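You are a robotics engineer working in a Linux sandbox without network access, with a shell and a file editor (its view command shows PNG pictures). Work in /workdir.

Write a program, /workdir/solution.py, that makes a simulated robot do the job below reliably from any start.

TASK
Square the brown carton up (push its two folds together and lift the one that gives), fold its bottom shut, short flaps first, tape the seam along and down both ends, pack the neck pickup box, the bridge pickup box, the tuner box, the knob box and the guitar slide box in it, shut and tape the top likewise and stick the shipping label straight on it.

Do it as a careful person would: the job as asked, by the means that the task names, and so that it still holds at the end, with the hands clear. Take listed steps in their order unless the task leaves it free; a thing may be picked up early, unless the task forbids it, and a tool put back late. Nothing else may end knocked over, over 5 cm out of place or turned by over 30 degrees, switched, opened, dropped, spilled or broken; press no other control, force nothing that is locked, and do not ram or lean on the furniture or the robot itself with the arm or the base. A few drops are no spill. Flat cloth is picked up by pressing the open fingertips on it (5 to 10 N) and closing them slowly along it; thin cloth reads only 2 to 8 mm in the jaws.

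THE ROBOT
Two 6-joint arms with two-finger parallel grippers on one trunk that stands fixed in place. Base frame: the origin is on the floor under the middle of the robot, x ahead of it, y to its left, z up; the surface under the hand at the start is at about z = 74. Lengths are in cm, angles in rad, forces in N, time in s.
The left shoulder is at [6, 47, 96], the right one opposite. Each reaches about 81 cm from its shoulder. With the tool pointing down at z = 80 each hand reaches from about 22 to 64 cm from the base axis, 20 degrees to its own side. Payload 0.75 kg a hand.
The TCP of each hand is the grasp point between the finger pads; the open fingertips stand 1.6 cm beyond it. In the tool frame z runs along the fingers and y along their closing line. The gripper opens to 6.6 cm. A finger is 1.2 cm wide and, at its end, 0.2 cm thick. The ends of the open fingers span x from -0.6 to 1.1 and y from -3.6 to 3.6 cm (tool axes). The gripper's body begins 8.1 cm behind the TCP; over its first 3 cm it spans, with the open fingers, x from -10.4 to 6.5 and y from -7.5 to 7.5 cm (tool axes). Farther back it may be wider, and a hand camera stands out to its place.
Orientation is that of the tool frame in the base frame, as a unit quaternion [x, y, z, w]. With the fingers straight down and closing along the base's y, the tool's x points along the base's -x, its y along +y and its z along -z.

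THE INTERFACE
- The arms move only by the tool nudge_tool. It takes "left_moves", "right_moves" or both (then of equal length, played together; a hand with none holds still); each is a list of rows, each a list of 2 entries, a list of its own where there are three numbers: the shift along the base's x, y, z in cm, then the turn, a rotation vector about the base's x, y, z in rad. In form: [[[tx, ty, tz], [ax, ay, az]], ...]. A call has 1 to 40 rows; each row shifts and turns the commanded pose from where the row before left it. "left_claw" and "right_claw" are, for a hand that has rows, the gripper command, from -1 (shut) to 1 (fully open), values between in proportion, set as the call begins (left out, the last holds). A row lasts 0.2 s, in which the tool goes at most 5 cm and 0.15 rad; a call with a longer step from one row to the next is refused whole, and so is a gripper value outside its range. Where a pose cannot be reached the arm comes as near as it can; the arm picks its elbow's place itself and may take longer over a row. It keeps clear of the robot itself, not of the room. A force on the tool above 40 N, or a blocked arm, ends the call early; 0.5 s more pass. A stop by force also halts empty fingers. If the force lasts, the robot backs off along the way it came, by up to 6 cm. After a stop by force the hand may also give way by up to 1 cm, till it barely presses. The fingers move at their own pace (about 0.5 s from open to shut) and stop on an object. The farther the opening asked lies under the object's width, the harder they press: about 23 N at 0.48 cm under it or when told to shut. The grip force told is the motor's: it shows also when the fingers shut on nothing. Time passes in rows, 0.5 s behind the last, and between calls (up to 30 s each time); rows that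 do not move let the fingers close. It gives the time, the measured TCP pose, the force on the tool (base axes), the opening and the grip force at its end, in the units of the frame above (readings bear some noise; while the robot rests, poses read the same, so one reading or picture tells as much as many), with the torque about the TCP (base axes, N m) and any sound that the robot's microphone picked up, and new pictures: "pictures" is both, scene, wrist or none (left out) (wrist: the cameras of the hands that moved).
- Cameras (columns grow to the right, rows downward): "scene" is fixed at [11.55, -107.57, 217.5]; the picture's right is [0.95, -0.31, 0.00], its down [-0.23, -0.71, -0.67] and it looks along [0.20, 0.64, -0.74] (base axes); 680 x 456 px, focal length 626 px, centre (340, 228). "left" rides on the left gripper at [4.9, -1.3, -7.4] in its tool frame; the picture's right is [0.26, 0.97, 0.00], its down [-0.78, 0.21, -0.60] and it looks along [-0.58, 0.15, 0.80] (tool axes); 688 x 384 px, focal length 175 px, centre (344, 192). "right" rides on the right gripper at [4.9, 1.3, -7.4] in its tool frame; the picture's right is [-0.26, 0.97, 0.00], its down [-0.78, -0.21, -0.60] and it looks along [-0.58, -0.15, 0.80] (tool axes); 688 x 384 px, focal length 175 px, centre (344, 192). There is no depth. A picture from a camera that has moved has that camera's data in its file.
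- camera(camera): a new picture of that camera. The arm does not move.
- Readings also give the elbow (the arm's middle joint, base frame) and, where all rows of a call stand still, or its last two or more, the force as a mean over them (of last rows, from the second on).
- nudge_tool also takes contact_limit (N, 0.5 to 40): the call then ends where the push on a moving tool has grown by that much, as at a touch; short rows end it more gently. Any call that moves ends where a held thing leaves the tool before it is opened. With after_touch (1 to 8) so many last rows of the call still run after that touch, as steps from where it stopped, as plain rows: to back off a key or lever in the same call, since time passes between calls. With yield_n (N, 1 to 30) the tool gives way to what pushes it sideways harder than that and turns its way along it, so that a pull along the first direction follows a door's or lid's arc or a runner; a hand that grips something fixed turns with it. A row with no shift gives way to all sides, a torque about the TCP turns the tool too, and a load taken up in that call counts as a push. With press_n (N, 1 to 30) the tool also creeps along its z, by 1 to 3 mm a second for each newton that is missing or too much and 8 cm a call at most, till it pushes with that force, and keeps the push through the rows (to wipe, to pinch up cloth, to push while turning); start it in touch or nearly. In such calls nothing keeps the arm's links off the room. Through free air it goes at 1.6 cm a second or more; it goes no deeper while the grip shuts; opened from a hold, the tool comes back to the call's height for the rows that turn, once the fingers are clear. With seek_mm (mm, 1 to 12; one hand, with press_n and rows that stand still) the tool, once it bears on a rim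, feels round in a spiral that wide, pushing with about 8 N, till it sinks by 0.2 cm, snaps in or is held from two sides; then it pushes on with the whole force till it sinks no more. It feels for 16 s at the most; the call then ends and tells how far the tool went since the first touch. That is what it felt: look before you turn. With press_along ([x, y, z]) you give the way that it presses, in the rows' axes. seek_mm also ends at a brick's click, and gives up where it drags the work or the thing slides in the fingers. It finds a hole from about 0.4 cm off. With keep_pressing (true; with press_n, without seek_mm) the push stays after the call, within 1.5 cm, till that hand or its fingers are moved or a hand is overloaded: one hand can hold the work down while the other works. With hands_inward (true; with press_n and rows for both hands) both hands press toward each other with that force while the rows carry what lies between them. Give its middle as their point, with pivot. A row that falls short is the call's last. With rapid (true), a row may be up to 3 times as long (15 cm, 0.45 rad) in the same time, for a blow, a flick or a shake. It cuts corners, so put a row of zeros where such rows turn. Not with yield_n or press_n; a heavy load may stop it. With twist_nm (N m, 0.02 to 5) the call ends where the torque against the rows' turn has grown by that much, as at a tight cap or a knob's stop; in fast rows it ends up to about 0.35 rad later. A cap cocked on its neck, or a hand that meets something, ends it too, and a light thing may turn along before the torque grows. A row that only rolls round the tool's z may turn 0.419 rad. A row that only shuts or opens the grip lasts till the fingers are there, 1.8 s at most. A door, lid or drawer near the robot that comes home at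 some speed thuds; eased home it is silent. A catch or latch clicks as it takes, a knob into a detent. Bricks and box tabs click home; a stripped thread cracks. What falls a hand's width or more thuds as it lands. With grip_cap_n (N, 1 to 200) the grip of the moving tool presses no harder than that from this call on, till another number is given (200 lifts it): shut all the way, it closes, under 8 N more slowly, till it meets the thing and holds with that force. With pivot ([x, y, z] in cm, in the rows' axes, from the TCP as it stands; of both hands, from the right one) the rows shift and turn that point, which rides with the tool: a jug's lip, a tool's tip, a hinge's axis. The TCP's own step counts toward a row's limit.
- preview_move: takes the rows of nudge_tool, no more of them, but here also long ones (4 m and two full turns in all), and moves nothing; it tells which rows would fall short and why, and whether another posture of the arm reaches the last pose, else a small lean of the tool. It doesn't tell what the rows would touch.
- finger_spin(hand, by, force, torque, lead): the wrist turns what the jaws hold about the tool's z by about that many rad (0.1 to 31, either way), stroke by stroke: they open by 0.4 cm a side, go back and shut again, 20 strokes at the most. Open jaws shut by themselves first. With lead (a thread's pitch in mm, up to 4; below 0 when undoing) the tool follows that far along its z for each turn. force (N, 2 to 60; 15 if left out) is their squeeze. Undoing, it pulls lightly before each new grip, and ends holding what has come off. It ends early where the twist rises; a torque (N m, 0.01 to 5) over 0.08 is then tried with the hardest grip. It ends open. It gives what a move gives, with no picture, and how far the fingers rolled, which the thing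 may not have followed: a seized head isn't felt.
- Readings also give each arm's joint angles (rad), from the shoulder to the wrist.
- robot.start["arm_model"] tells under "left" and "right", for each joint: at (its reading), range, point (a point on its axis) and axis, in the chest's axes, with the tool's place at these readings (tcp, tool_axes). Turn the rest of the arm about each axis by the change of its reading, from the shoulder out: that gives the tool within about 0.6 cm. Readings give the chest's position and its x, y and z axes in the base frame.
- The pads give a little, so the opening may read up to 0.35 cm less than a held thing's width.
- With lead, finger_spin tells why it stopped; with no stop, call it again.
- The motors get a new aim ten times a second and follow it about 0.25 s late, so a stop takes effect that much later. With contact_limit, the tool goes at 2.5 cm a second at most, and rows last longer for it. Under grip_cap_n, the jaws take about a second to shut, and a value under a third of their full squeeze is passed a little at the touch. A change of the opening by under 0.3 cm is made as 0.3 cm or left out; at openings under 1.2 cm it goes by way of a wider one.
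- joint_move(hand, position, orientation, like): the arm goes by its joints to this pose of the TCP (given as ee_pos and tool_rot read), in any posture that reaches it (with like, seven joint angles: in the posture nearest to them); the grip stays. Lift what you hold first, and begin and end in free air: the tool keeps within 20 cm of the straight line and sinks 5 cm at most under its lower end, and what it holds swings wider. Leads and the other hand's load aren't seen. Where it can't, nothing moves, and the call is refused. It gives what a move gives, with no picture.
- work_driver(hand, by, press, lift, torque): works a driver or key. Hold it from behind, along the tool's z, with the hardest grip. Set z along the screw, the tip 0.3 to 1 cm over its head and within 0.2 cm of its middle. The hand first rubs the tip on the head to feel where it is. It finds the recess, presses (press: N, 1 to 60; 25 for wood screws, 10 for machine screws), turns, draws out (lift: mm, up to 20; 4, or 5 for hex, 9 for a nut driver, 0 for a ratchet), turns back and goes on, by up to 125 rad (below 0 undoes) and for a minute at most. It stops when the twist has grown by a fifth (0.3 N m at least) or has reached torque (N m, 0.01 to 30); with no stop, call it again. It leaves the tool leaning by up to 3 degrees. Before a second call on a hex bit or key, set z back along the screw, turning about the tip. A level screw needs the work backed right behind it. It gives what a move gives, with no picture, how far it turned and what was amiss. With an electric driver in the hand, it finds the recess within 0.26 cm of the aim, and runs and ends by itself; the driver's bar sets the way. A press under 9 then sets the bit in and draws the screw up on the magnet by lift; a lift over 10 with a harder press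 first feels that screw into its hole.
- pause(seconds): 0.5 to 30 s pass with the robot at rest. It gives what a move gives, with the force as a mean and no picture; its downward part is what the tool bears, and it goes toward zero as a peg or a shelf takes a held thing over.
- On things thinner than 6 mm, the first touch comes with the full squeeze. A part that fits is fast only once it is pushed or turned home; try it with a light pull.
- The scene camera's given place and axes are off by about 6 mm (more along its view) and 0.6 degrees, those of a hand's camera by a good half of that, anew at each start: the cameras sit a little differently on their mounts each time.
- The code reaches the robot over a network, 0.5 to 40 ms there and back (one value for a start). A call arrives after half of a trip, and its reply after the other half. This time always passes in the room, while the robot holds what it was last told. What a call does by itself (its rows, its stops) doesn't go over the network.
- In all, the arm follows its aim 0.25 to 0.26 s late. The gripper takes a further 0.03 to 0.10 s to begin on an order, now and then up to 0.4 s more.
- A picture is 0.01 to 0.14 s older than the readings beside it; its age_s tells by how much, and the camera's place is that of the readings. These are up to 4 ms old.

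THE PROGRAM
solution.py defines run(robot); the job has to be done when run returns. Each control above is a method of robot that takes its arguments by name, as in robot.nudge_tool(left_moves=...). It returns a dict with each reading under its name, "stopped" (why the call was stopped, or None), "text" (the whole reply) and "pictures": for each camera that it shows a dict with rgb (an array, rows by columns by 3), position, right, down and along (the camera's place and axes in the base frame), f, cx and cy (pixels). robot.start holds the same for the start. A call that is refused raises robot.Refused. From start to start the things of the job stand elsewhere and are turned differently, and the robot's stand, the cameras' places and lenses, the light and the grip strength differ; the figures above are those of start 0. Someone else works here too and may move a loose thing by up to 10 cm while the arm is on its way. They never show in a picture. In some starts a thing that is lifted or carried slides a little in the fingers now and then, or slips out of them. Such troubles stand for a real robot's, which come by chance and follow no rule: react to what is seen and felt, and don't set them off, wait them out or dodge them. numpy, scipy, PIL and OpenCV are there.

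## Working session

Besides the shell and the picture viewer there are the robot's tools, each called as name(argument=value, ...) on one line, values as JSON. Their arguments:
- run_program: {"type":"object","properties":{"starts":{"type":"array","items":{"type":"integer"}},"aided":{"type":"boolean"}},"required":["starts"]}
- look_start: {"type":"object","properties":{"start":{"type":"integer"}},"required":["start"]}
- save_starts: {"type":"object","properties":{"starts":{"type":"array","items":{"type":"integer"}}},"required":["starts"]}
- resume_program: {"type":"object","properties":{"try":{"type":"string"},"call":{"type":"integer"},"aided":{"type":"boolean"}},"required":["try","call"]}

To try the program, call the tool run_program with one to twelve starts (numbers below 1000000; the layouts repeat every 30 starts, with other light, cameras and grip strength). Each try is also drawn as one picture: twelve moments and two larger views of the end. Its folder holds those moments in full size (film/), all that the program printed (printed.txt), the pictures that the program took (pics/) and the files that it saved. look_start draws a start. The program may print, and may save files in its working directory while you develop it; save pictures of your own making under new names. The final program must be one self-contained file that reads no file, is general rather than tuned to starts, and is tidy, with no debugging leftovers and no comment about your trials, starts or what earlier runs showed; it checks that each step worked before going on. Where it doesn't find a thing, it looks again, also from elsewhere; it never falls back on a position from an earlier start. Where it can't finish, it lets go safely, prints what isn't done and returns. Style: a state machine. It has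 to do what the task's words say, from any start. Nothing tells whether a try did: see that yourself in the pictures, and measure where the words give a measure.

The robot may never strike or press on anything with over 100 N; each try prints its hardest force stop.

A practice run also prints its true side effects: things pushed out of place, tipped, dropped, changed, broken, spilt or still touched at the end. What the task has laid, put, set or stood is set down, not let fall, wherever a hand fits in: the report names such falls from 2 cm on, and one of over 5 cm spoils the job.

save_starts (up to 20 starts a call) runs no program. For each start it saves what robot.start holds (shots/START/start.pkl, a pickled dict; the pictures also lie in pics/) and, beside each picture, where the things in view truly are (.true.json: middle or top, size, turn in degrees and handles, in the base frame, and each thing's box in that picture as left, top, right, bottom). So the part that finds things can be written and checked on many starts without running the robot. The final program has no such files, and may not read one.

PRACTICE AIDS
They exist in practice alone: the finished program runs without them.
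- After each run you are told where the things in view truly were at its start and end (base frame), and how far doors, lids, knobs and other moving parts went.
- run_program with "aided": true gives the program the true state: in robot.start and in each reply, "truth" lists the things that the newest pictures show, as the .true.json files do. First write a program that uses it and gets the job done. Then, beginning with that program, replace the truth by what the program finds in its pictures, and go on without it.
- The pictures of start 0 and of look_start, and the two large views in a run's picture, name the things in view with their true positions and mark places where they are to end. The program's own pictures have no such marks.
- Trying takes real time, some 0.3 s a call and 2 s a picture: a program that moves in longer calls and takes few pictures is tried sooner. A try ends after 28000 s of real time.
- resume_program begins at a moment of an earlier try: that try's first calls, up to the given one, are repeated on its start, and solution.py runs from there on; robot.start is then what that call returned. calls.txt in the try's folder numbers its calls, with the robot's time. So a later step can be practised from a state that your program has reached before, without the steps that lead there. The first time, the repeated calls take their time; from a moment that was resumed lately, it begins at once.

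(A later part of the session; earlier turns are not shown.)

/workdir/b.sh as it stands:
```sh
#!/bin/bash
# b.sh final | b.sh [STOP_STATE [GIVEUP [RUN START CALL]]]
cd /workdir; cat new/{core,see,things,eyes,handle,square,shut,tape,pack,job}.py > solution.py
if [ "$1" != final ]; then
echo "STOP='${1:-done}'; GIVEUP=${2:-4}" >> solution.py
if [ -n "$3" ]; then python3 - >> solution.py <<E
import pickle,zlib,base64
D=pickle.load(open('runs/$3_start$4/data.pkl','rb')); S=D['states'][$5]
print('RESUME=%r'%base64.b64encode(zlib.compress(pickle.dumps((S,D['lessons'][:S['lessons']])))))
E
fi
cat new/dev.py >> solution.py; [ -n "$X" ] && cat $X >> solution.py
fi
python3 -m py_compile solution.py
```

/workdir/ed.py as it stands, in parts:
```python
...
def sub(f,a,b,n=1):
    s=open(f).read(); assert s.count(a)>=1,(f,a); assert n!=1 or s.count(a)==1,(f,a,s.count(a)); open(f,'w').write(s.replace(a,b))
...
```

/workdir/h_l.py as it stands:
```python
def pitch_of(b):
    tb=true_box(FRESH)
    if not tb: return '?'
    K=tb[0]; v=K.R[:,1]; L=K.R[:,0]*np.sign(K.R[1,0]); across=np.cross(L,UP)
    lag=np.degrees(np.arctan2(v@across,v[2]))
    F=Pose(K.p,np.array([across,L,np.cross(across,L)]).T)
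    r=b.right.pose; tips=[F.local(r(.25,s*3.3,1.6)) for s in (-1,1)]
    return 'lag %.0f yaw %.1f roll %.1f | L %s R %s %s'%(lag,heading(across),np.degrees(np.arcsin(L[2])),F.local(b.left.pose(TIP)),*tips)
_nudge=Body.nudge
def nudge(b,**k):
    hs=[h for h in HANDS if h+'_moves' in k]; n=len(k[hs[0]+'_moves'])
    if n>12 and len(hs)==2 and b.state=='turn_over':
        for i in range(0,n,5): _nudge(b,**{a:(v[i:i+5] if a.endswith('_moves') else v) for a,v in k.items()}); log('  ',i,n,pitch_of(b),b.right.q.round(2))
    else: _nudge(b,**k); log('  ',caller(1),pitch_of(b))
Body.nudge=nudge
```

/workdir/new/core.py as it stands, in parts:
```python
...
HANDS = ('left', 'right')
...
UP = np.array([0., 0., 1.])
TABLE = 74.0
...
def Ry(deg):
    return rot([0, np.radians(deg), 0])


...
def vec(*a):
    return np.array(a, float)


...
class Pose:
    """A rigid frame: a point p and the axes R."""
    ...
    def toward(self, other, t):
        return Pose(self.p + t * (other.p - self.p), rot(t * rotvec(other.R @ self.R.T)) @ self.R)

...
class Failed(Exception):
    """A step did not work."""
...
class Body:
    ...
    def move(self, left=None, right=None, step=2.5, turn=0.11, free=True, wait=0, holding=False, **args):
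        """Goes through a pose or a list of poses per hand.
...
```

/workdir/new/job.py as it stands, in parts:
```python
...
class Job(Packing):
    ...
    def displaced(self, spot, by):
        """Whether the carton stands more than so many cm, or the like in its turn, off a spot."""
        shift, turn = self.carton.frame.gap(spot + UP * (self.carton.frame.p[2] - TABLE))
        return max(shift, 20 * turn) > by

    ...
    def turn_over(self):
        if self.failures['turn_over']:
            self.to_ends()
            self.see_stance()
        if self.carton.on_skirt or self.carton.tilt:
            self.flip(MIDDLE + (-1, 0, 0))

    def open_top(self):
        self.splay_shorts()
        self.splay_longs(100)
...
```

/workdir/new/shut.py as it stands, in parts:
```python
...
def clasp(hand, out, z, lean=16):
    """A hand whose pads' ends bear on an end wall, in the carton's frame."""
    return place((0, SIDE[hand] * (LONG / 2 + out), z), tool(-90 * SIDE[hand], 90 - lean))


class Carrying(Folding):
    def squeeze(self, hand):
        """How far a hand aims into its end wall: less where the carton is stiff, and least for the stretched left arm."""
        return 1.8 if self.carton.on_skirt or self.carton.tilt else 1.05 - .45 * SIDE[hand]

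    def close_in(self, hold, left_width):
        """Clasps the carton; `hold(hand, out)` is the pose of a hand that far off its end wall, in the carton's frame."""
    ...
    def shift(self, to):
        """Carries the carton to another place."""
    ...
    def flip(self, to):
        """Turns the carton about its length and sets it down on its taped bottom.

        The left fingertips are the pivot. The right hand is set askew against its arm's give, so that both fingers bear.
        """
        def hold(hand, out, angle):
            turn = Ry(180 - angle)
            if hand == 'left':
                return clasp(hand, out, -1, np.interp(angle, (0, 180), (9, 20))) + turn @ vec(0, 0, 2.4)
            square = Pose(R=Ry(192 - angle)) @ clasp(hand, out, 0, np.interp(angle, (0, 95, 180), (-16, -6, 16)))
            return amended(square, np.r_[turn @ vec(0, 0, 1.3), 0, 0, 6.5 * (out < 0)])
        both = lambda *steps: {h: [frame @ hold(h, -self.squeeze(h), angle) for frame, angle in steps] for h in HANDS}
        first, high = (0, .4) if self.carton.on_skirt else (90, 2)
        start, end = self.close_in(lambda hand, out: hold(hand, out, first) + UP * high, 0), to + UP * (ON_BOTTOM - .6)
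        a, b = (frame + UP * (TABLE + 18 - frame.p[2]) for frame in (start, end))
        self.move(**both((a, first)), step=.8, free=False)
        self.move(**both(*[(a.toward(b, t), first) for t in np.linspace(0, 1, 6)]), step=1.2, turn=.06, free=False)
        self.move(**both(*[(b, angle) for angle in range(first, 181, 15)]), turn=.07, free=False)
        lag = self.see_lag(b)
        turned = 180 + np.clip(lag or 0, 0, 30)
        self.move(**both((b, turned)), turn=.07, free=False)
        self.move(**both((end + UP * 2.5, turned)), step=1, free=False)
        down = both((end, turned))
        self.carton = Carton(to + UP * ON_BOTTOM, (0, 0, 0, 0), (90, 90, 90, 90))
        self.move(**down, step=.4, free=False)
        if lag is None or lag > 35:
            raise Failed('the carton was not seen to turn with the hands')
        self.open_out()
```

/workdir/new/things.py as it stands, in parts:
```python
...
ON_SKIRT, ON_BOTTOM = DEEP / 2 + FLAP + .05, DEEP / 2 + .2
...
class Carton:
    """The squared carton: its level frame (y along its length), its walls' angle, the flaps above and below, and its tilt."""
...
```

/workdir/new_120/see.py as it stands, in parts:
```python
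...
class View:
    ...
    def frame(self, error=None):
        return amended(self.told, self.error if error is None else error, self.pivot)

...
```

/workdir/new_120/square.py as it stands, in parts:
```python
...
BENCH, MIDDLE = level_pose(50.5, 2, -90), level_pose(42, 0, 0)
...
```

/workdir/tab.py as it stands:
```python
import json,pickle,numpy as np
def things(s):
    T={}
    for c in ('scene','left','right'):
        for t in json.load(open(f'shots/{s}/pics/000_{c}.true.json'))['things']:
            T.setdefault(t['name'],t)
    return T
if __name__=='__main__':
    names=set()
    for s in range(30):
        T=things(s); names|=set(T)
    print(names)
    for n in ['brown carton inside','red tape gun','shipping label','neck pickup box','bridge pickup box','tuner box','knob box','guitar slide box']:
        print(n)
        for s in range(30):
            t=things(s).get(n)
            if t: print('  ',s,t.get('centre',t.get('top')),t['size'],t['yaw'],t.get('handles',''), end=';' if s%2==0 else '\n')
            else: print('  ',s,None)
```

```bash
cd /workdir && grep -E "^1(0[5-9]|1[0-3]) " runs/135_start110/trace.txt | cut -c1-200; echo; grep -E "^1(0[5-9]|1[0-3]) " runs/131_start110/trace.txt | cut -c1-200; ls runs/135_start110/film runs/135_start110/pics
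```

```text
105 490 turn_over:2058>flip:1657  l[18.9 22.   1. ]>[-1.1 -2.   4.9] F[-5 13  0] w0.0 r[5.1 3.3 3.4]>[-1.2  2.2  2.6] F[ 5 -9 -5] w6.6 [43.  -0.1 91.1] y0.3 t4 w90 [90 90 90 90]
106 492 turn_over:2058>flip:1657  l[19.6 21.6  1.4]>[-1.9 -2.   4.5] F[ 2 11 -8] w0.0 r[5.6 3.  3.4]>[-1.7  2.2  2.5] F[  1 -11   3] w6.6 [43.6 -0.2 90.7] y-0.0 t7 w90 [90 90 90 90]
107 493 turn_over:2058>flip:1657  l[20.  21.3  2. ]>[-2.5 -2.   3.8] F[ 1 11 -8] w0.0 r[5.8 2.8 3.8]>[-2.1  2.3  2.2] F[  0 -11   2] w6.6 [43.9 -0.3 91.1] y3.0 t18 w90 [90 90 90 90]
108 495 turn_over:2058>flip:1657  l[20.4 21.1  2.6]>[-2.8 -2.1  3.3] F[ 1 10 -8] w0.0 r[6.1 2.7 4.2]>[-2.4  2.2  1.8] F[ -6 -13   4] w6.6 [44.1 -0.2 91.5] y6.2 t35 w90 [90 90 90 90]
109 496 turn_over:2058>flip:1657  l[20.5 21.1  3.2]>[-2.9 -2.2  2.6] F[ 1 10 -8] w0.0 r[6.3 2.7 4.9]>[-2.5  2.1  1.1] F[ -5 -10   4] w6.6 [44.1 -0.2 91.9] y8.5 t37 w90 [90 90 90 90]
110 498 turn_over:2058>flip:1657  l[20.5 21.2  3.7]>[-2.9 -2.3  2.2] F[ 10   7 -10] w0.0 r[6.1 3.  5.5]>[-2.2  1.9  0.5] F[ -6 -11   7] w6.6 [43.6 -0.1 92.3] y6.8 t29 w90 [90 90 90 90]
111 500 turn_over:2058>flip:1657  l[19.5 21.3  4.7]>[-2.  -1.7  1.2] F[ 8  6 -6] w0.0 r[6.  3.1 5.7]>[-2.   1.9  0.3] F[ 1 -9 -6] w6.6 [44.4 -0.4 91.6] y0.2 t20 w90 [90 90 90 90]
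112 501 turn_over:2058>flip:1657  l[19.2 21.6  5.2]>[-1.6 -1.8  0.7] F[ 9  6 -7] w0.0 r[5.8 3.2 5.8]>[-1.8  1.9  0.1] F[ 1 -8 -6] w6.6 [44.2 -0.4 91.2] y1.8 t5 w90 [90 90 ? 90]
113 504 turn_over:2058>flip:1657  l[18.1 22.3  5.6]>[-1.6 -1.7  0.7] F[ 9  7 -6] w0.0 r[5.  3.5 5.9]>[-1.7  2.2  0.3] F[ 8 -6 -6] w6.6 [44.7 -0.7 91.6] y-1.8 t33 w90 [0 -0 ? ?]

105 490 turn_over:2053  l[18.4 22.   1.8]>[-0.9 -1.7  3.7] F[-7 12  2] w0.0 r[5.3 3.1 3.2]>[-1.4  2.3  2.8] F[ 8 -9 -6] w6.6 [42.6 -0.4 91.5] y3.5 t15 w90 [90 90 90 90]
106 491 turn_over:2053  l[19.  21.6  1.9]>[-1.6 -1.8  3.7] F[-6 11  2] w0.0 r[5.6 3.1 3.5]>[-1.7  2.1  2.5] F[ 8 -7 -5] w6.6 [42.7 -0.3 91.5] y3.4 t34 w90 [90 90 90 90]
107 493 turn_over:2053  l[19.5 21.4  2.6]>[-2.1 -1.8  2.9] F[ 0  9 -7] w0.0 r[5.8 3.  3.7]>[-2.   2.1  2.3] F[ 1 -9  2] w6.6 [42.8 -0.3 91.6] y3.6 t38 w90 [90 90 90 90]
108 494 turn_over:2053  l[20.  21.2  3.3]>[-2.6 -1.9  2.3] F[ 0  9 -6] w0.0 r[6.  3.1 4. ]>[-2.1  1.9  2. ] F[ -7 -11   3] w6.6 [42.9 -0.2 91.7] y3.0 t19 w90 [90 90 90 90]
109 496 turn_over:2053  l[20.1 21.1  4.1]>[-2.8 -1.9  1.5] F[ 3  9 -6] w0.0 r[6.1 3.  4.4]>[-2.2  1.9  1.6] F[ -6 -11   3] w6.6 [43.  -0.2 91.9] y2.9 t0 w90 [0 -0 ? ?]
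110 498 turn_over:2053  l[20.  21.2  4.5]>[-2.6 -2.   1. ] F[ 8  6 -5] w0.0 r[5.9 3.2 4.8]>[-1.9  1.9  1.2] F[ -5 -10   1] w6.6 [42.8 -0.1 91.8] y2.7 t18 w90 [0 -0 ? ?]
111 499 turn_over:2053  l[19.2 21.4  5.1]>[-1.9 -1.6  0.5] F[ 6  6 -5] w0.0 r[6.  2.8 5.3]>[-2.2  2.1  0.7] F[ 1 -8 -7] w6.6 [42.8 -0.5 92. ] y4.6 t37 w90 [0 -0 ? ?]
112 501 turn_over:2053  l[18.7 21.5  5.5]>[-1.3 -1.5  0.1] F[ 8  6 -6] w0.0 r[5.8 2.9 5.5]>[-2.   2.2  0.4] F[ 2 -8 -8] w6.6 [42.7 -0.7 92.1] y4.7 t34 w90 [0 -0 ? ?]
113 503 turn_over:2053  l[17.7 22.2  5.6]>[-1.3 -1.5  0.3] F[ 9  6 -7] w0.0 r[5.1 3.3 5.7]>[-1.9  2.3  0.5] F[10 -5 -6] w6.6 [42.5 -0.6 91.9] y3.9 t2 w90 [0 -0 ? ?]
runs/135_start110/film:
00_459s.png
01_474s.png
02_500s.png
03_504s.png
04_512s.png
05_539s.png
06_539s.png
07_540s.png
08_549s.png
09_557s.png
10_570s.png
11_577s.png

runs/135_start110/pics:
328_left.json
328_left.png
329_right.json
329_right.png
330_scene.json
330_scene.png
352_left.json
352_left.png
353_right.json
353_right.png
354_scene.json
354_scene.png
358_left.json
358_left.png
359_right.json
359_right.png
360_scene.json
360_scene.png
376_left.json
376_left.png
377_right.json
377_right.png
378_scene.json
378_scene.png
381_left.json
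381_left.png
382_right.json
382_right.png
383_scene.json
383_scene.png
387_left.json
387_left.png
388_right.json
388_right.png
389_scene.json
389_scene.png
395_left.json
395_left.png
396_right.json
396_right.png
397_scene.json
397_scene.png
```

```bash
cd /workdir && python3 - <<'E'
from ed import *
sub('shut.py',"""        both = lambda *steps: {h: [frame @ hold(h, -self.squeeze(h), angle) for frame, angle in steps] for h in HANDS}
        first""","""        both = lambda *steps: {h: [f @ hold(h, -self.squeeze(h) - angle / 400, angle) for f, angle in steps] for h in HANDS}
        first""")
E
cat > h_g.py <<'E'
_flip=Carrying.flip
def flip(self,to):
    if self.failures['turn_over']: return _flip(self,to)
    def hold(hand, out, angle=0):
        turn = Ry(180 - angle)
        if hand == 'left':
            return clasp(hand, out, 0, np.interp(angle, (0, 180), (9, 14))) + turn @ vec(0, 0, 3)
        lean = np.interp(angle, (0, 95, 180), (-16, -6, 16))
        return Pose(R=Ry(192 - angle)) @ clasp(hand, out, 0, lean) + turn @ vec(0, 0, 1.3)
    both = lambda *steps: {h: [frame @ hold(h, -self.squeeze(h), angle) for frame, angle in steps] for h in HANDS}
    start, end = self.close_in(lambda hand, out: hold(hand, out) + UP * .4, 0), to + UP * (ON_BOTTOM - .6)
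    a, b = (frame + UP * (TABLE + 18 - frame.p[2]) for frame in (start, end))
    self.move(**both((a, 0)), step=.8, free=False)
    self.move(**both(*[(a.toward(b, t), 0) for t in np.linspace(0, 1, 6)]), step=1.2, turn=.06, free=False)
    self.move(**both(*[(b, angle) for angle in np.linspace(0, 180, 13)]), turn=.07, free=False)
    down = both((end, 180))
    self.move(**both((end + UP * 2.5, 180)), step=1, free=False)
    self.carton = Carton(to + UP * ON_BOTTOM, (0, 0, 0, 0), (90, 90, 90, 90))
    self.move(**down, step=.4, free=False)
    raise Failed('test')
Carrying.flip=flip
E
cat h_l.py h_g.py multi.py > h_x.py; X=h_x.py ./b.sh open_top 3
```

```text
(no output)
```

resume_program(try="125_start110", call=278, aided=true)

```text
start 110: the program ran to its end; ended at 537 s after 50 calls; force stops 0; side effects: none; picture: runs/136_start110/film.png
truly, at the start (base frame, cm): neck pickup box middle [61.3, 25.1, 75.8], turned 71.0 degrees; brown carton inside top [39.3, 19.0, 82.3], turned -90.0 degrees; bridge pickup box middle [41.0, 36.4, 75.8], turned -109.0 degrees; tuner box middle [43.0, 59.7, 75.7], turned 71.0 degrees; knob box middle [35.0, 47.9, 75.3], turned 54.0 degrees; shipping label middle [54.3, 43.0, 81.5], turned -90.0 degrees; brown carton back bottom flap middle [34.7, 3.0, 75.1], turned to 0.0 degrees (shut 90.0, open 0.0); brown carton back wall middle [43.8, 3.0, 75.1], turned to 178.0 degrees (shut 90.0, open 0.0); brown carton front bottom flap middle [34.7, 19.0, 74.2], turned to 0.0 degrees (shut 90.0, open 0.0); brown carton left bottom flap middle [35.1, 22.0, 74.8], turned to 0.0 degrees (shut 90.0, open 0.0); brown carton back top flap middle [52.9, 3.0, 75.1], turned to 0.0 degrees (shut 90.0, open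 0.0); brown carton left wall middle [43.8, 22.0, 74.8], turned to 2.0 degrees (shut 90.0, open 0.0); red tape gun middle [46.2, -19.3, 76.9], turned 5.0 degrees; brown carton front top flap middle [52.9, 19.0, 74.2], turned to 0.0 degrees (shut 90.0, open 0.0); brown carton left top flap middle [52.5, 22.0, 74.8], turned to 0.0 degrees (shut 90.0, open 0.0); label feeder middle [56.9, 43.0, 77.7], turned -90.0 degrees
truly, at the end (base frame, cm): brown carton middle [44.5, -0.1, 79.2], turned -86.0 degrees; neck pickup box middle [61.3, 25.1, 75.8], turned 71.0 degrees; brown carton inside top [36.4, -0.6, 74.8], turned -86.0 degrees; bridge pickup box middle [41.0, 36.4, 75.8], turned -108.0 degrees; tuner box middle [43.0, 59.7, 75.7], turned 71.0 degrees; knob box middle [35.0, 47.9, 75.3], turned 54.0 degrees; guitar slide box middle [44.0, -37.3, 75.5], turned -134.0 degrees; shipping label middle [54.3, 43.0, 81.5], turned -90.0 degrees; brown carton right top flap middle [37.1, -11.8, 88.0], turned to -0.0 degrees (shut 90.0, open 0.0); brown carton left top flap middle [35.7, 10.6, 88.0], turned to 0.0 degrees (shut 90.0, open 0.0); brown carton right wall middle [37.0, -11.8, 79.2], turned to 89.7 degrees (shut 90.0, open 0.0); brown carton left wall middle [35.7, 10.6, 79.2], turned to 89.7 degrees (shut 90.0, open 0.0); brown carton front top flap middle [44.5, -0.1, 88.4], turned to 0.9 degrees (shut 90.0, open 0.0); brown carton back top flap middle [28.2, -1.1, 88.4], turned to 0.1 degrees (shut 90.0, open 0.0); brown carton right bottom flap middle [36.8, -7.7, 74.5], turned to 89.8 degrees (shut 90.0, open 0.0); brown carton back wall middle [28.2, -1.1, 79.2], turned to 90.3 degrees (shut 90.0, open 0.0)
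truly, parts that move: brown carton back bottom flap turns from 90 (shut) to 0 (open) degrees: 0 at the start, 0 to 90.3 on the way, 90 at the end; brown carton back wall turns from 90 (shut) to 0 (open) degrees: 178 at the start, 90.3 to 178 on the way, 90.3 at the end; brown carton front bottom flap turns from 90 (shut) to 0 (open) degrees: 0 at the start, 0 to 90.2 on the way, 90.1 at the end; brown carton left bottom flap turns from 90 (shut) to 0 (open) degrees: 0 at the start, 0 to 90 on the way, 89.8 at the end; brown carton back top flap turns from 90 (shut) to 0 (open) degrees: 0 at the start, 0 to 0.1 on the way, 0.1 at the end; brown carton left wall turns from 90 (shut) to 0 (open) degrees: 2 at the start, 2 to 89.7 on the way, 89.7 at the end; brown carton front top flap turns from 90 (shut) to 0 (open) degrees: 0 at the start, 0 to 0.9 on the way, 0.9 at the end; brown carton left top flap turns from 90 (shut) to 0 (open) degrees: 0 at the start, 0 to 0 on the way, 0 at the end
turn_over: test
END open_top {'turn_over': 1}
```

```bash
cd /workdir; sed -n '/at failure/,$p' runs/136_start110/log.txt | grep -v "^   [0-9]* 2[12] \|rest:" | cut -c1-140
```

```text
   at failure p8 [41.2  0.2 82.7] y-1.3 t32 w90 [0 -0 ? ?] ['turn_over:2058', 'flip:2267']
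!!! turn_over: test
   withdraw:1954 lag 29 yaw 0.2 roll 0.1 | L [ 2.6 11.6 -0.3] R [  4.6 -11.5  -3.1] [ -1.8 -11.3  -1.8]
   withdraw:1955 lag -0 yaw 3.5 roll 0.0 | L [ 5.3 13.3  4. ] R [  7.5 -13.3   1.5] [  1.  -12.9   2.8]
   leave_carton:1963 lag 0 yaw 3.5 roll -0.0 | L [ 5.9 22.1  6.1] R [  7.5 -13.3   1.5] [  1.  -12.9   2.8]
   leave_carton:1963 lag -0 yaw 3.5 roll 0.0 | L [ 5.8 22.1  6.1] R [  7.5 -21.9   4.1] [  1.1 -21.6   5.3]
===== turn_over call 127 t 529.6 cpu 1
see see_stance:1132 #135 p11 lrs q0.60/633 m74 z8 box [36.1 -0.5  3.9] w89 [0 1 2 1] d[-0.2  0.1] 0.4 | true t0 w90 [0 -0 0 1] z0.0
===== open_top call 135 t 537.0 cpu 3
END open_top 537.0 cpu 3 {'turn_over': 1}
```

```bash
cd /workdir && python3 - <<'E'
from ed import *
sub('job.py',"""            self.flip(MIDDLE + (-1, 0, 0))
""","""            self.flip(MIDDLE + (-1, 0, 0))
        elif self.displaced(MIDDLE, 4):
            self.shift(MIDDLE)
""")
E
sed -i 's/np.linspace(0, 180, 13)/np.linspace(0, 150, 11)/; s/down = both((end, 180))/down = both((end + UP * 3, 150))/; s/both((end + UP \* 2.5, 180))/both((end + UP * 6, 150))/' h_g.py
cat h_l.py h_g.py multi.py > h_x.py; X=h_x.py ./b.sh open_top 3
```

```text
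(no output)
```

resume_program(try="125_start110", call=278, aided=true)

```text
start 110: the program ran to its end; ended at 555 s after 65 calls; force stops 0; side effects: none; picture: runs/137_start110/film.png
truly, at the start (base frame, cm): neck pickup box middle [61.3, 25.1, 75.8], turned 71.0 degrees; brown carton inside top [39.3, 19.0, 82.3], turned -90.0 degrees; bridge pickup box middle [41.0, 36.4, 75.8], turned -109.0 degrees; tuner box middle [43.0, 59.7, 75.7], turned 71.0 degrees; knob box middle [35.0, 47.9, 75.3], turned 54.0 degrees; shipping label middle [54.3, 43.0, 81.5], turned -90.0 degrees; brown carton back bottom flap middle [34.7, 3.0, 75.1], turned to 0.0 degrees (shut 90.0, open 0.0); brown carton back wall middle [43.8, 3.0, 75.1], turned to 178.0 degrees (shut 90.0, open 0.0); brown carton front bottom flap middle [34.7, 19.0, 74.2], turned to 0.0 degrees (shut 90.0, open 0.0); brown carton left bottom flap middle [35.1, 22.0, 74.8], turned to 0.0 degrees (shut 90.0, open 0.0); brown carton back top flap middle [52.9, 3.0, 75.1], turned to 0.0 degrees (shut 90.0, open 0.0); brown carton left wall middle [43.8, 22.0, 74.8], turned to 2.0 degrees (shut 90.0, open 0.0); red tape gun middle [46.2, -19.3, 76.9], turned 5.0 degrees; brown carton front top flap middle [52.9, 19.0, 74.2], turned to 0.0 degrees (shut 90.0, open 0.0); brown carton left top flap middle [52.5, 22.0, 74.8], turned to 0.0 degrees (shut 90.0, open 0.0); label feeder middle [56.9, 43.0, 77.7], turned -90.0 degrees
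truly, at the end (base frame, cm): brown carton middle [50.0, 0.3, 79.2], turned -90.0 degrees; neck pickup box middle [61.3, 25.1, 75.8], turned 71.0 degrees; brown carton inside top [41.8, 0.3, 74.8], turned -90.0 degrees; tuner box middle [43.0, 59.7, 75.7], turned 71.0 degrees; knob box middle [35.0, 47.9, 75.3], turned 54.0 degrees; guitar slide box middle [44.0, -37.3, 75.5], turned -134.0 degrees; shipping label middle [54.3, 43.0, 81.5], turned -90.0 degrees; brown carton left top flap middle [41.8, 11.4, 88.0], turned to 0.0 degrees (shut 90.0, open 0.0); brown carton right top flap middle [41.8, -10.9, 88.0], turned to -0.0 degrees (shut 90.0, open 0.0); brown carton left wall middle [41.8, 11.4, 79.2], turned to 89.7 degrees (shut 90.0, open 0.0); brown carton right wall middle [41.8, -10.9, 79.2], turned to 89.7 degrees (shut 90.0, open 0.0); brown carton back top flap middle [33.6, 0.2, 88.4], turned to -0.0 degrees (shut 90.0, open 0.0); brown carton front top flap middle [49.9, 0.3, 88.4], turned to 1.1 degrees (shut 90.0, open 0.0); brown carton left bottom flap middle [41.8, 7.4, 74.5], turned to 89.7 degrees (shut 90.0, open 0.0); brown carton right bottom flap middle [41.8, -6.9, 74.5], turned to 89.7 degrees (shut 90.0, open 0.0); brown carton back wall middle [33.6, 0.2, 79.2], turned to 90.3 degrees (shut 90.0, open 0.0)
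truly, parts that move: brown carton back bottom flap turns from 90 (shut) to 0 (open) degrees: 0 at the start, 0 to 90.3 on the way, 90 at the end; brown carton back wall turns from 90 (shut) to 0 (open) degrees: 178 at the start, 90.3 to 178 on the way, 90.3 at the end; brown carton front bottom flap turns from 90 (shut) to 0 (open) degrees: 0 at the start, 0 to 90.2 on the way, 90.1 at the end; brown carton left bottom flap turns from 90 (shut) to 0 (open) degrees: 0 at the start, 0 to 90 on the way, 89.7 at the end; brown carton back top flap turns from 90 (shut) to 0 (open) degrees: 0 at the start, 0 to 0 on the way, -0 at the end; brown carton left wall turns from 90 (shut) to 0 (open) degrees: 2 at the start, 2 to 89.7 on the way, 89.7 at the end; brown carton front top flap turns from 90 (shut) to 0 (open) degrees: 0 at the start, 0 to 1.1 on the way, 1.1 at the end; brown carton left top flap turns from 90 (shut) to 0 (open) degrees: 0 at the start, 0 to 0 on the way, 0 at the end
turn_over: test
END open_top {'turn_over': 1}
```

```bash
cd /workdir; sed -n '/at failure/,$p' runs/137_start110/log.txt | grep -v "rest:" | cut -c1-140
```

```text
   at failure p8 [43.4  0.2 83.7] y2.6 t38 w90 [0 -0 ? ?] ['turn_over:2058', 'flip:2269']
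!!! turn_over: test
   withdraw:1954 lag 52 yaw 3.1 roll 0.0 | L [ 2.1 11.5  0.7] R [  1.6 -11.5  -2.7] [ -3.3 -11.2   1.7]
   withdraw:1955 lag -0 yaw 5.9 roll 0.0 | L [ 8.4 13.2  6.4] R [  8.2 -13.6   2. ] [  3.3 -13.1   6.4]
   leave_carton:1963 lag 0 yaw 5.9 roll -0.0 | L [ 9.4 22.   8.6] R [  8.1 -13.6   2.1] [  3.2 -13.1   6.4]
   leave_carton:1963 lag -0 yaw 5.9 roll 0.0 | L [ 9.4 22.   8.6] R [  8.2 -21.7   2.9] [  3.3 -21.2   7.3]
===== turn_over call 124 t 524.6 cpu 1
   0 22 lag -0 yaw 5.8 roll 0.0 | L [ 4.5 33.3 21.3] R [-10.3 -60.7  15.7] [ -7.7 -54.6  16.1] [-0.5 -0.4  2.3  0.1  0.9 -0.3]
   5 22 lag -0 yaw 5.8 roll 0.0 | L [ 4.9 29.  19.7] R [ -1.7 -52.8  15.9] [ -2.5 -46.3  16.6] [-0.3 -0.3  2.2  0.3  0.9 -0.7]
   10 22 lag 0 yaw 5.9 roll 0.1 | L [ 5.8 24.3 18. ] R [  5.8 -39.1  15.8] [  1.4 -34.3  16.7] [ 0.  -0.1  2.1  0.5  0.9 -1.1]
   15 22 lag 0 yaw 5.9 roll -0.0 | L [ 7.3 20.2 16.4] R [  7.2 -22.4  15.8] [  0.7 -21.   16.1] [ 0.3  0.1  1.9  0.8  1.  -1.6]
   20 22 lag 0 yaw 5.9 roll -0.0 | L [ 7.5 19.4 16.1] R [  7.1 -18.9  15.9] [  0.5 -18.2  16. ] [ 0.4  0.2  1.9  0.8  1.  -1.7]
see see_stance:1132 #132 p11 lrs q0.61/632 m71 z19 box [35.  -0.8  6.5] w89 [-1  1  2  1] d[-0.2  0.1] 0.6 | true t0 w90 [0 -0 -0 1] z-0.0
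   close_in:1609 lag -0 yaw 5.9 roll -0.1 | L [11.2 29.7  3.2] R [  7.1 -18.9  15.9] [  0.6 -18.2  16. ]
   close_in:1609 lag 0 yaw 5.8 roll 0.0 | L [-0.4 14.1 10.3] R [  7.2 -18.8  16. ] [  0.6 -18.1  16.1]
   close_in:1609 lag -0 yaw 5.9 roll -0.1 | L [-0.5 14.1 10.3] R [  3.1 -13.8  10.4] [ -3.5 -13.9  10.3]
   close_in:1610 lag -0 yaw 5.9 roll -0.1 | L [-0.2 14.   3.6] R [  3.3 -13.3   3.5] [ -3.3 -13.4   3.5]
see close_in:1611 #140 p14 lrs q0.66/555 m80 z5 box [35.1 -0.9  6.4] w89 [-1  0  2  1] d[-0.2  0.1] 0.5 | true t0 w90 [0 -0 -0 1] z0.0
   close_in:1612 lag -0 yaw 5.9 roll 0.0 | L [-0.1 12.9  3.4] R [  3.4 -12.7   3.3] [ -3.2 -12.7   3.3]
   close_in:1613 lag -0 yaw 7.1 roll -0.0 | L [-0.1 11.6  3.2] R [  3.3 -11.8   3.2] [ -3.3 -11.5   3.3]
   shift:1628 lag 2 yaw 7.1 roll -0.5 | L [-0.  11.7  3.4] R [  3.4 -11.8   3.4] [ -3.2 -11.5   3.4]
   shift:1629 lag 5 yaw 0.1 roll 0.2 | L [ 0.3 11.6  3.5] R [  3.6 -11.7   3.6] [ -3.  -11.5   3.6]
   shift:1630 lag 3 yaw 0.2 roll -0.0 | L [ 0.2 11.6  3.4] R [  3.5 -11.7   3.5] [ -3.1 -11.5   3.5]
   open_out:1618 lag 0 yaw -0.1 roll -0.0 | L [ 0.1 14.1  4.7] R [  3.5 -14.1   4.6] [ -3.1 -14.1   4.6]
see open_out:1619 #149 p17 lrs q0.71/480 m81 z1 box [41.7  0.3  0.4] w89 [-1  1  2  1] d[-0.1  0. ] 0.5 | true t0 w90 [0 -0 -0 1] z0.0
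   open_out:1620 lag 0 yaw -0.1 roll -0.0 | L [-0.3 15.3 14.6] R [  3.2 -15.3  14.7] [ -3.4 -15.3  14.8]
===== open_top call 150 t 554.9 cpu 4
END open_top 554.9 cpu 4 {'turn_over': 1}
```

```bash
cd /workdir && sed -i 's/np.linspace(0, 150, 11)/np.linspace(0, 115, 9)/; s/UP \* 3, 150/UP * 3.5, 115/; s/UP \* 6, 150/UP * 7, 115/' h_g.py
cat h_l.py h_g.py multi.py > h_x.py; X=h_x.py ./b.sh open_top 3
```

```text
(no output)
```

resume_program(try="125_start110", call=278, aided=true)

```text
start 110: the program ran to its end; ended at 573 s after 78 calls; force stops 0; side effects: none; picture: runs/138_start110/film.png
truly, at the start (base frame, cm): neck pickup box middle [61.3, 25.1, 75.8], turned 71.0 degrees; brown carton inside top [39.3, 19.0, 82.3], turned -90.0 degrees; bridge pickup box middle [41.0, 36.4, 75.8], turned -109.0 degrees; tuner box middle [43.0, 59.7, 75.7], turned 71.0 degrees; knob box middle [35.0, 47.9, 75.3], turned 54.0 degrees; shipping label middle [54.3, 43.0, 81.5], turned -90.0 degrees; brown carton back bottom flap middle [34.7, 3.0, 75.1], turned to 0.0 degrees (shut 90.0, open 0.0); brown carton back wall middle [43.8, 3.0, 75.1], turned to 178.0 degrees (shut 90.0, open 0.0); brown carton front bottom flap middle [34.7, 19.0, 74.2], turned to 0.0 degrees (shut 90.0, open 0.0); brown carton left bottom flap middle [35.1, 22.0, 74.8], turned to 0.0 degrees (shut 90.0, open 0.0); brown carton back top flap middle [52.9, 3.0, 75.1], turned to 0.0 degrees (shut 90.0, open 0.0); brown carton left wall middle [43.8, 22.0, 74.8], turned to 2.0 degrees (shut 90.0, open 0.0); red tape gun middle [46.2, -19.3, 76.9], turned 5.0 degrees; brown carton front top flap middle [52.9, 19.0, 74.2], turned to 0.0 degrees (shut 90.0, open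 0.0); brown carton left top flap middle [52.5, 22.0, 74.8], turned to 0.0 degrees (shut 90.0, open 0.0); label feeder middle [56.9, 43.0, 77.7], turned -90.0 degrees
truly, at the end (base frame, cm): brown carton middle [51.4, 0.4, 79.2], turned -87.0 degrees; neck pickup box middle [61.3, 25.1, 75.8], turned 71.0 degrees; brown carton inside top [43.2, -0.1, 74.8], turned -87.0 degrees; tuner box middle [43.0, 59.7, 75.7], turned 71.0 degrees; knob box middle [35.0, 47.9, 75.3], turned 54.0 degrees; guitar slide box middle [44.0, -37.3, 75.5], turned -134.0 degrees; shipping label middle [54.3, 43.0, 81.5], turned -90.0 degrees; brown carton right top flap middle [43.9, -11.2, 88.0], turned to 0.1 degrees (shut 90.0, open 0.0); brown carton left top flap middle [42.6, 11.1, 88.0], turned to 0.0 degrees (shut 90.0, open 0.0); brown carton right wall middle [43.9, -11.3, 79.3], turned to 89.7 degrees (shut 90.0, open 0.0); brown carton left wall middle [42.6, 11.1, 79.3], turned to 89.7 degrees (shut 90.0, open 0.0); brown carton back top flap middle [35.1, -0.6, 88.4], turned to 0.2 degrees (shut 90.0, open 0.0); brown carton front top flap middle [51.3, 0.4, 88.4], turned to 1.2 degrees (shut 90.0, open 0.0); brown carton right bottom flap middle [43.6, -7.2, 74.6], turned to 89.7 degrees (shut 90.0, open 0.0); brown carton left bottom flap middle [42.8, 7.0, 74.6], turned to 89.7 degrees (shut 90.0, open 0.0); brown carton back wall middle [35.1, -0.6, 79.3], turned to 90.3 degrees (shut 90.0, open 0.0)
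truly, parts that move: brown carton back bottom flap turns from 90 (shut) to 0 (open) degrees: 0 at the start, 0 to 90.3 on the way, 89.9 at the end; brown carton back wall turns from 90 (shut) to 0 (open) degrees: 178 at the start, 90.3 to 178 on the way, 90.3 at the end; brown carton front bottom flap turns from 90 (shut) to 0 (open) degrees: 0 at the start, 0 to 90.2 on the way, 90 at the end; brown carton left bottom flap turns from 90 (shut) to 0 (open) degrees: 0 at the start, 0 to 90 on the way, 89.7 at the end; brown carton back top flap turns from 90 (shut) to 0 (open) degrees: 0 at the start, 0 to 0.2 on the way, 0.2 at the end; brown carton left wall turns from 90 (shut) to 0 (open) degrees: 2 at the start, 2 to 89.7 on the way, 89.7 at the end; brown carton front top flap turns from 90 (shut) to 0 (open) degrees: 0 at the start, 0 to 1.2 on the way, 1.2 at the end; brown carton left top flap turns from 90 (shut) to 0 (open) degrees: 0 at the start, 0 to 0 on the way, 0 at the end
turn_over: test
END open_top {'turn_over': 1}
```

```bash
cd /workdir; sed -n '/at failure/,$p' runs/138_start110/log.txt | grep -v "rest:" | cut -c1-140
```

```text
   at failure p8 [44.1 -0.  83.4] y3.4 t4 w90 [0 -0 ? ?] ['turn_over:2058', 'flip:2269']
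!!! turn_over: test
   withdraw:1954 lag 88 yaw 2.7 roll 1.5 | L [ 1.9 11.5 -0. ] R [ -0.2 -11.5  -3.2] [ -1.7 -11.2   3.2]
   withdraw:1955 lag 90 yaw 2.7 roll 0.0 | L [ 1.8 12.7  2.6] R [  0.2 -14.   -2.4] [ -1.3 -13.9   4. ]
   leave_carton:1963 lag 90 yaw 2.7 roll 0.0 | L [ 2.2 21.5  4.3] R [  0.2 -14.   -2.4] [ -1.4 -13.9   4. ]
   leave_carton:1963 lag 90 yaw 2.7 roll 0.0 | L [ 2.1 21.5  4.3] R [ -0.4 -21.9  -2.2] [ -1.9 -21.9   4.2]
===== turn_over call 125 t 523.6 cpu 1
   0 22 lag 90 yaw 2.8 roll 0.0 | L [-4.6 32.7 18.2] R [-14.6 -62.1  12.6] [-12.3 -55.9  12.9] [-0.5 -0.4  2.3  0.1  0.9 -0.3]
   5 22 lag 90 yaw 2.8 roll 0.0 | L [-3.8 28.5 16.5] R [ -6.3 -54.1  12.6] [ -7.4 -47.6  13.3] [-0.3 -0.2  2.2  0.3  0.9 -0.7]
   10 22 lag 90 yaw 2.8 roll -0.0 | L [-2.8 23.7 14.9] R [  0.9 -40.   12.9] [ -3.8 -35.4  13.7] [ 0.  -0.1  2.   0.5  0.9 -1.1]
   15 22 lag 90 yaw 2.7 roll 0.0 | L [-1.  19.8 13.2] R [  1.4 -22.9  12.9] [ -5.1 -21.8  13.1] [ 0.3  0.1  1.9  0.8  1.  -1.6]
   20 22 lag 90 yaw 2.7 roll 0.0 | L [-0.7 18.9 12.9] R [  1.  -19.3  12.9] [ -5.6 -19.   12.9] [ 0.4  0.2  1.9  0.8  1.  -1.7]
see see_stance:1132 #133 p11 lrs q0.72/528 m87 z9 box [42.3  0.3  2.8] w90 TILT 90 [ 0 -2  0  2] d[-0.1  0.1] 0.1 | true t0 w90 [0 -0 0 ?] z
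   close_in:1609 lag 90 yaw 2.7 roll 0.0 | L [10.4 30.1  2. ] R [  1.  -19.3  12.9] [ -5.6 -19.   13. ]
   close_in:1609 lag 90 yaw 2.7 roll 0.0 | L [ 2.3 14.1  8. ] R [  1.1 -19.3  12.9] [ -5.5 -19.   13. ]
   close_in:1609 lag 90 yaw 2.7 roll 0.0 | L [ 2.2 14.1  8. ] R [  0.5 -13.8   5.6] [  2.  -13.7  12.1]
   close_in:1610 lag 90 yaw 2.7 roll 0.0 | L [ 2.2 13.6  1.2] R [  0.7 -13.7  -1.1] [  2.1 -13.8   5.3]
see close_in:1611 #141 p14 lrs q0.62/493 m62 z6 box [42.4  0.3  2.9] w90 TILT 90 [ 0 -3 -1  5] d[-0.1  0.1] 0.2 | true t0 w90 [0 -0 0 ?] z0.
   close_in:1612 lag 90 yaw 2.7 roll 0.0 | L [ 2.1 12.9  0.9] R [  0.2 -12.5  -1.3] [  1.6 -12.5   5.1]
   close_in:1612 lag 90 yaw 2.7 roll 0.0 | L [ 2.2 12.9  0.8] R [  0.8 -12.8  -1.3] [  2.1 -12.8   5.2]
   close_in:1612 lag 90 yaw 2.7 roll 0.0 | L [ 2.2 12.9  0.8] R [  0.5 -12.6  -1.3] [  1.9 -12.6   5.2]
   close_in:1613 lag 95 yaw 1.7 roll -0.0 | L [ 2.3 11.5  0.5] R [  1.1 -11.4  -1.4] [  2.5 -11.3   5.1]
   flip:1655 lag 94 yaw 1.2 roll -0.8 | L [ 2.3 11.6  0.6] R [  1.  -11.3  -1.3] [  2.4 -11.2   5.1]
   flip:1656 lag 93 yaw -2.1 roll -0.6 | L [ 2.3 11.5  0.6] R [  1.  -11.3  -1.4] [  2.4 -11.3   5.1]
   0 25 lag 80 yaw -1.7 roll 0.5 | L [ 2.  11.5  1.2] R [  1.2 -11.4  -1.1] [  1.  -11.3   5.5] [ 0.4  0.7  1.9  1.8  1.3 -1. ]
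   5 25 lag 61 yaw -1.0 roll 1.0 | L [ 1.3 11.6  1.7] R [  1.4 -11.3  -0.7] [ -0.9 -11.4   5.5] [ 0.4  0.7  1.8  1.7  1.4 -1.3]
   10 25 lag 42 yaw 2.8 roll 0.8 | L [ 1.2 11.6  1.6] R [  1.5 -11.3  -0.2] [ -2.7 -11.3   4.9] [ 0.4  0.6  1.8  1.6  1.4 -1.5]
   15 25 lag 24 yaw 4.2 roll -1.5 | L [ 0.2 11.6  2.4] R [  1.4 -11.3   0.2] [ -4.2 -11.3   3.7] [ 0.4  0.6  1.8  1.5  1.3 -1.8]
   20 25 lag 4 yaw 4.5 roll -3.6 | L [-1.  11.6  2.4] R [  1.  -11.3   0.6] [ -5.4 -11.3   2.1] [ 0.4  0.5  1.8  1.4  1.2 -2. ]
see see_lag:1637 #155 p17 lrs q0.50/566 m58 z14 box [44.5 -0.2  4.5] w90 TILT 4 [0 0 0 0] d[-0.2  0.2] 0.0 | true t6 w90 [0 0 0 ?] z-0.0
   flip:1660 lag 0 yaw 4.1 roll -3.5 | L [-1.3 11.6  2.4] R [  0.9 -11.3   0.8] [ -5.6 -11.3   1.7]
   flip:1661 lag 0 yaw 4.1 roll -3.3 | L [-1.3 11.6  2.1] R [  0.8 -11.4   0.7] [ -5.7 -11.4   1.7]
   flip:1664 lag 0 yaw 3.6 roll 0.0 | L [-1.6 11.6  0.2] R [  0.8 -11.4   0.7] [ -5.7 -11.4   1.6]
   open_out:1618 lag 0 yaw 3.3 roll 0.0 | L [-1.5 13.2  1.2] R [  0.2 -12.6   1. ] [ -6.3 -13.1   1.9]
see open_out:1619 #162 p20 lrs q0.61/613 m74 z6 box [43.  -0.   3.7] w90 [ 0 -2  3  1] d[-0.2  0.1] 0.4 | true t0 w90 [0 0 0 ?] z0.1
   open_out:1620 lag 0 yaw 3.3 roll 0.0 | L [-0.4 15.4 14.7] R [  3.3 -15.3  14.7] [ -3.3 -15.2  14.7]
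===== open_top call 163 t 572.7 cpu 5
END open_top 572.7 cpu 5 {'turn_over': 1}
```

```bash
cd /workdir && cat b.sh && ls new && wc -l new/*.py && ./b.sh done 3 && timeout 500 python3 mock.py 0 2>&1 | tail -20
```

```text
#!/bin/bash
# b.sh final | b.sh [STOP_STATE [GIVEUP [RUN START CALL]]]
cd /workdir; cat new/{core,see,things,eyes,handle,square,shut,tape,pack,job}.py > solution.py
if [ "$1" != final ]; then
echo "STOP='${1:-done}'; GIVEUP=${2:-4}" >> solution.py
if [ -n "$3" ]; then python3 - >> solution.py <<E
import pickle,zlib,base64
D=pickle.load(open('runs/$3_start$4/data.pkl','rb')); S=D['states'][$5]
print('RESUME=%r'%base64.b64encode(zlib.compress(pickle.dumps((S,D['lessons'][:S['lessons']])))))
E
fi
cat new/dev.py >> solution.py; [ -n "$X" ] && cat $X >> solution.py
fi
python3 -m py_compile solution.py
core.py
dev.py
eyes.py
handle.py
job.py
pack.py
see.py
shut.py
square.py
tape.py
things.py
   444 new/core.py
   126 new/dev.py
   162 new/eyes.py
   143 new/handle.py
   203 new/job.py
   109 new/pack.py
   375 new/see.py
   233 new/shut.py
   138 new/square.py
   128 new/tape.py
   172 new/things.py
  2233 total
mock: near table left ['pin_flat:1370', 'close_on:1077'] [34.4 -1.3 76.1]
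mock: near flat carton right ['pin_flat:1370', 'close_on:1077'] [52.6 -4.3 77.2] -0.1
mock: near table right ['pin_flat:1370', 'close_on:1077'] [52.6 -4.3 77.2]
square_up: the fingertips did not get between the layers
mock: near carton left ['fold_flaps:2031', 'fold_shorts:1488'] [ 44.7  11.8 102.8] 1.1
mock: near carton right ['fold_flaps:2031', 'fold_shorts:1488'] [ 44.7 -11.8 102.8] 1.1
mock: limit right ['shift:1632', 'open_out:1620'] [ 50.5 -30.7 104.2] [ 0.   0.8  0.8  1.2  2.2 -1.9]
mock: limit right ['tape_seam:1773', 'rest:1062'] [ 50.5 -30.7 104.2] [ 0.   0.8  0.8  1.2  2.2 -1.9]
mock: near tape gun right ['close_on:1077', 'hover:1175'] [ 47.6 -61.2  80.7] 1.3
mock: near carton left ['flip:1653', 'close_in:1609'] [33.7 -5.  93.6] 1.3
mock: near tape gun right ['flip:1653', 'close_in:1609'] [ 48.2 -59.6  82.6] 1.5
mock: near carton right ['open_top:2063', 'splay_shorts:1556'] [ 37.  -14.   93.3] 1.4
mock: near tape gun right ['close_on:1077', 'hover:1175'] [ 47.6 -61.2  80.7] 1.3
mock: platform right ['on_wall:1722', 'roll:1715'] [23.3  5.5 90.3] 1.380216146072641
mock: near tape gun right ['shift:1626', 'close_in:1609'] [ 47.6 -56.9  80.9] 1.2
mock: near carton right ['put_label:2094', 'stick_label:1882'] [39.6 -1.4 87.6] 1.2
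END done {'square_up': 1, 'pack_boxes': 0}
mock ok 418 calls 956 s
```

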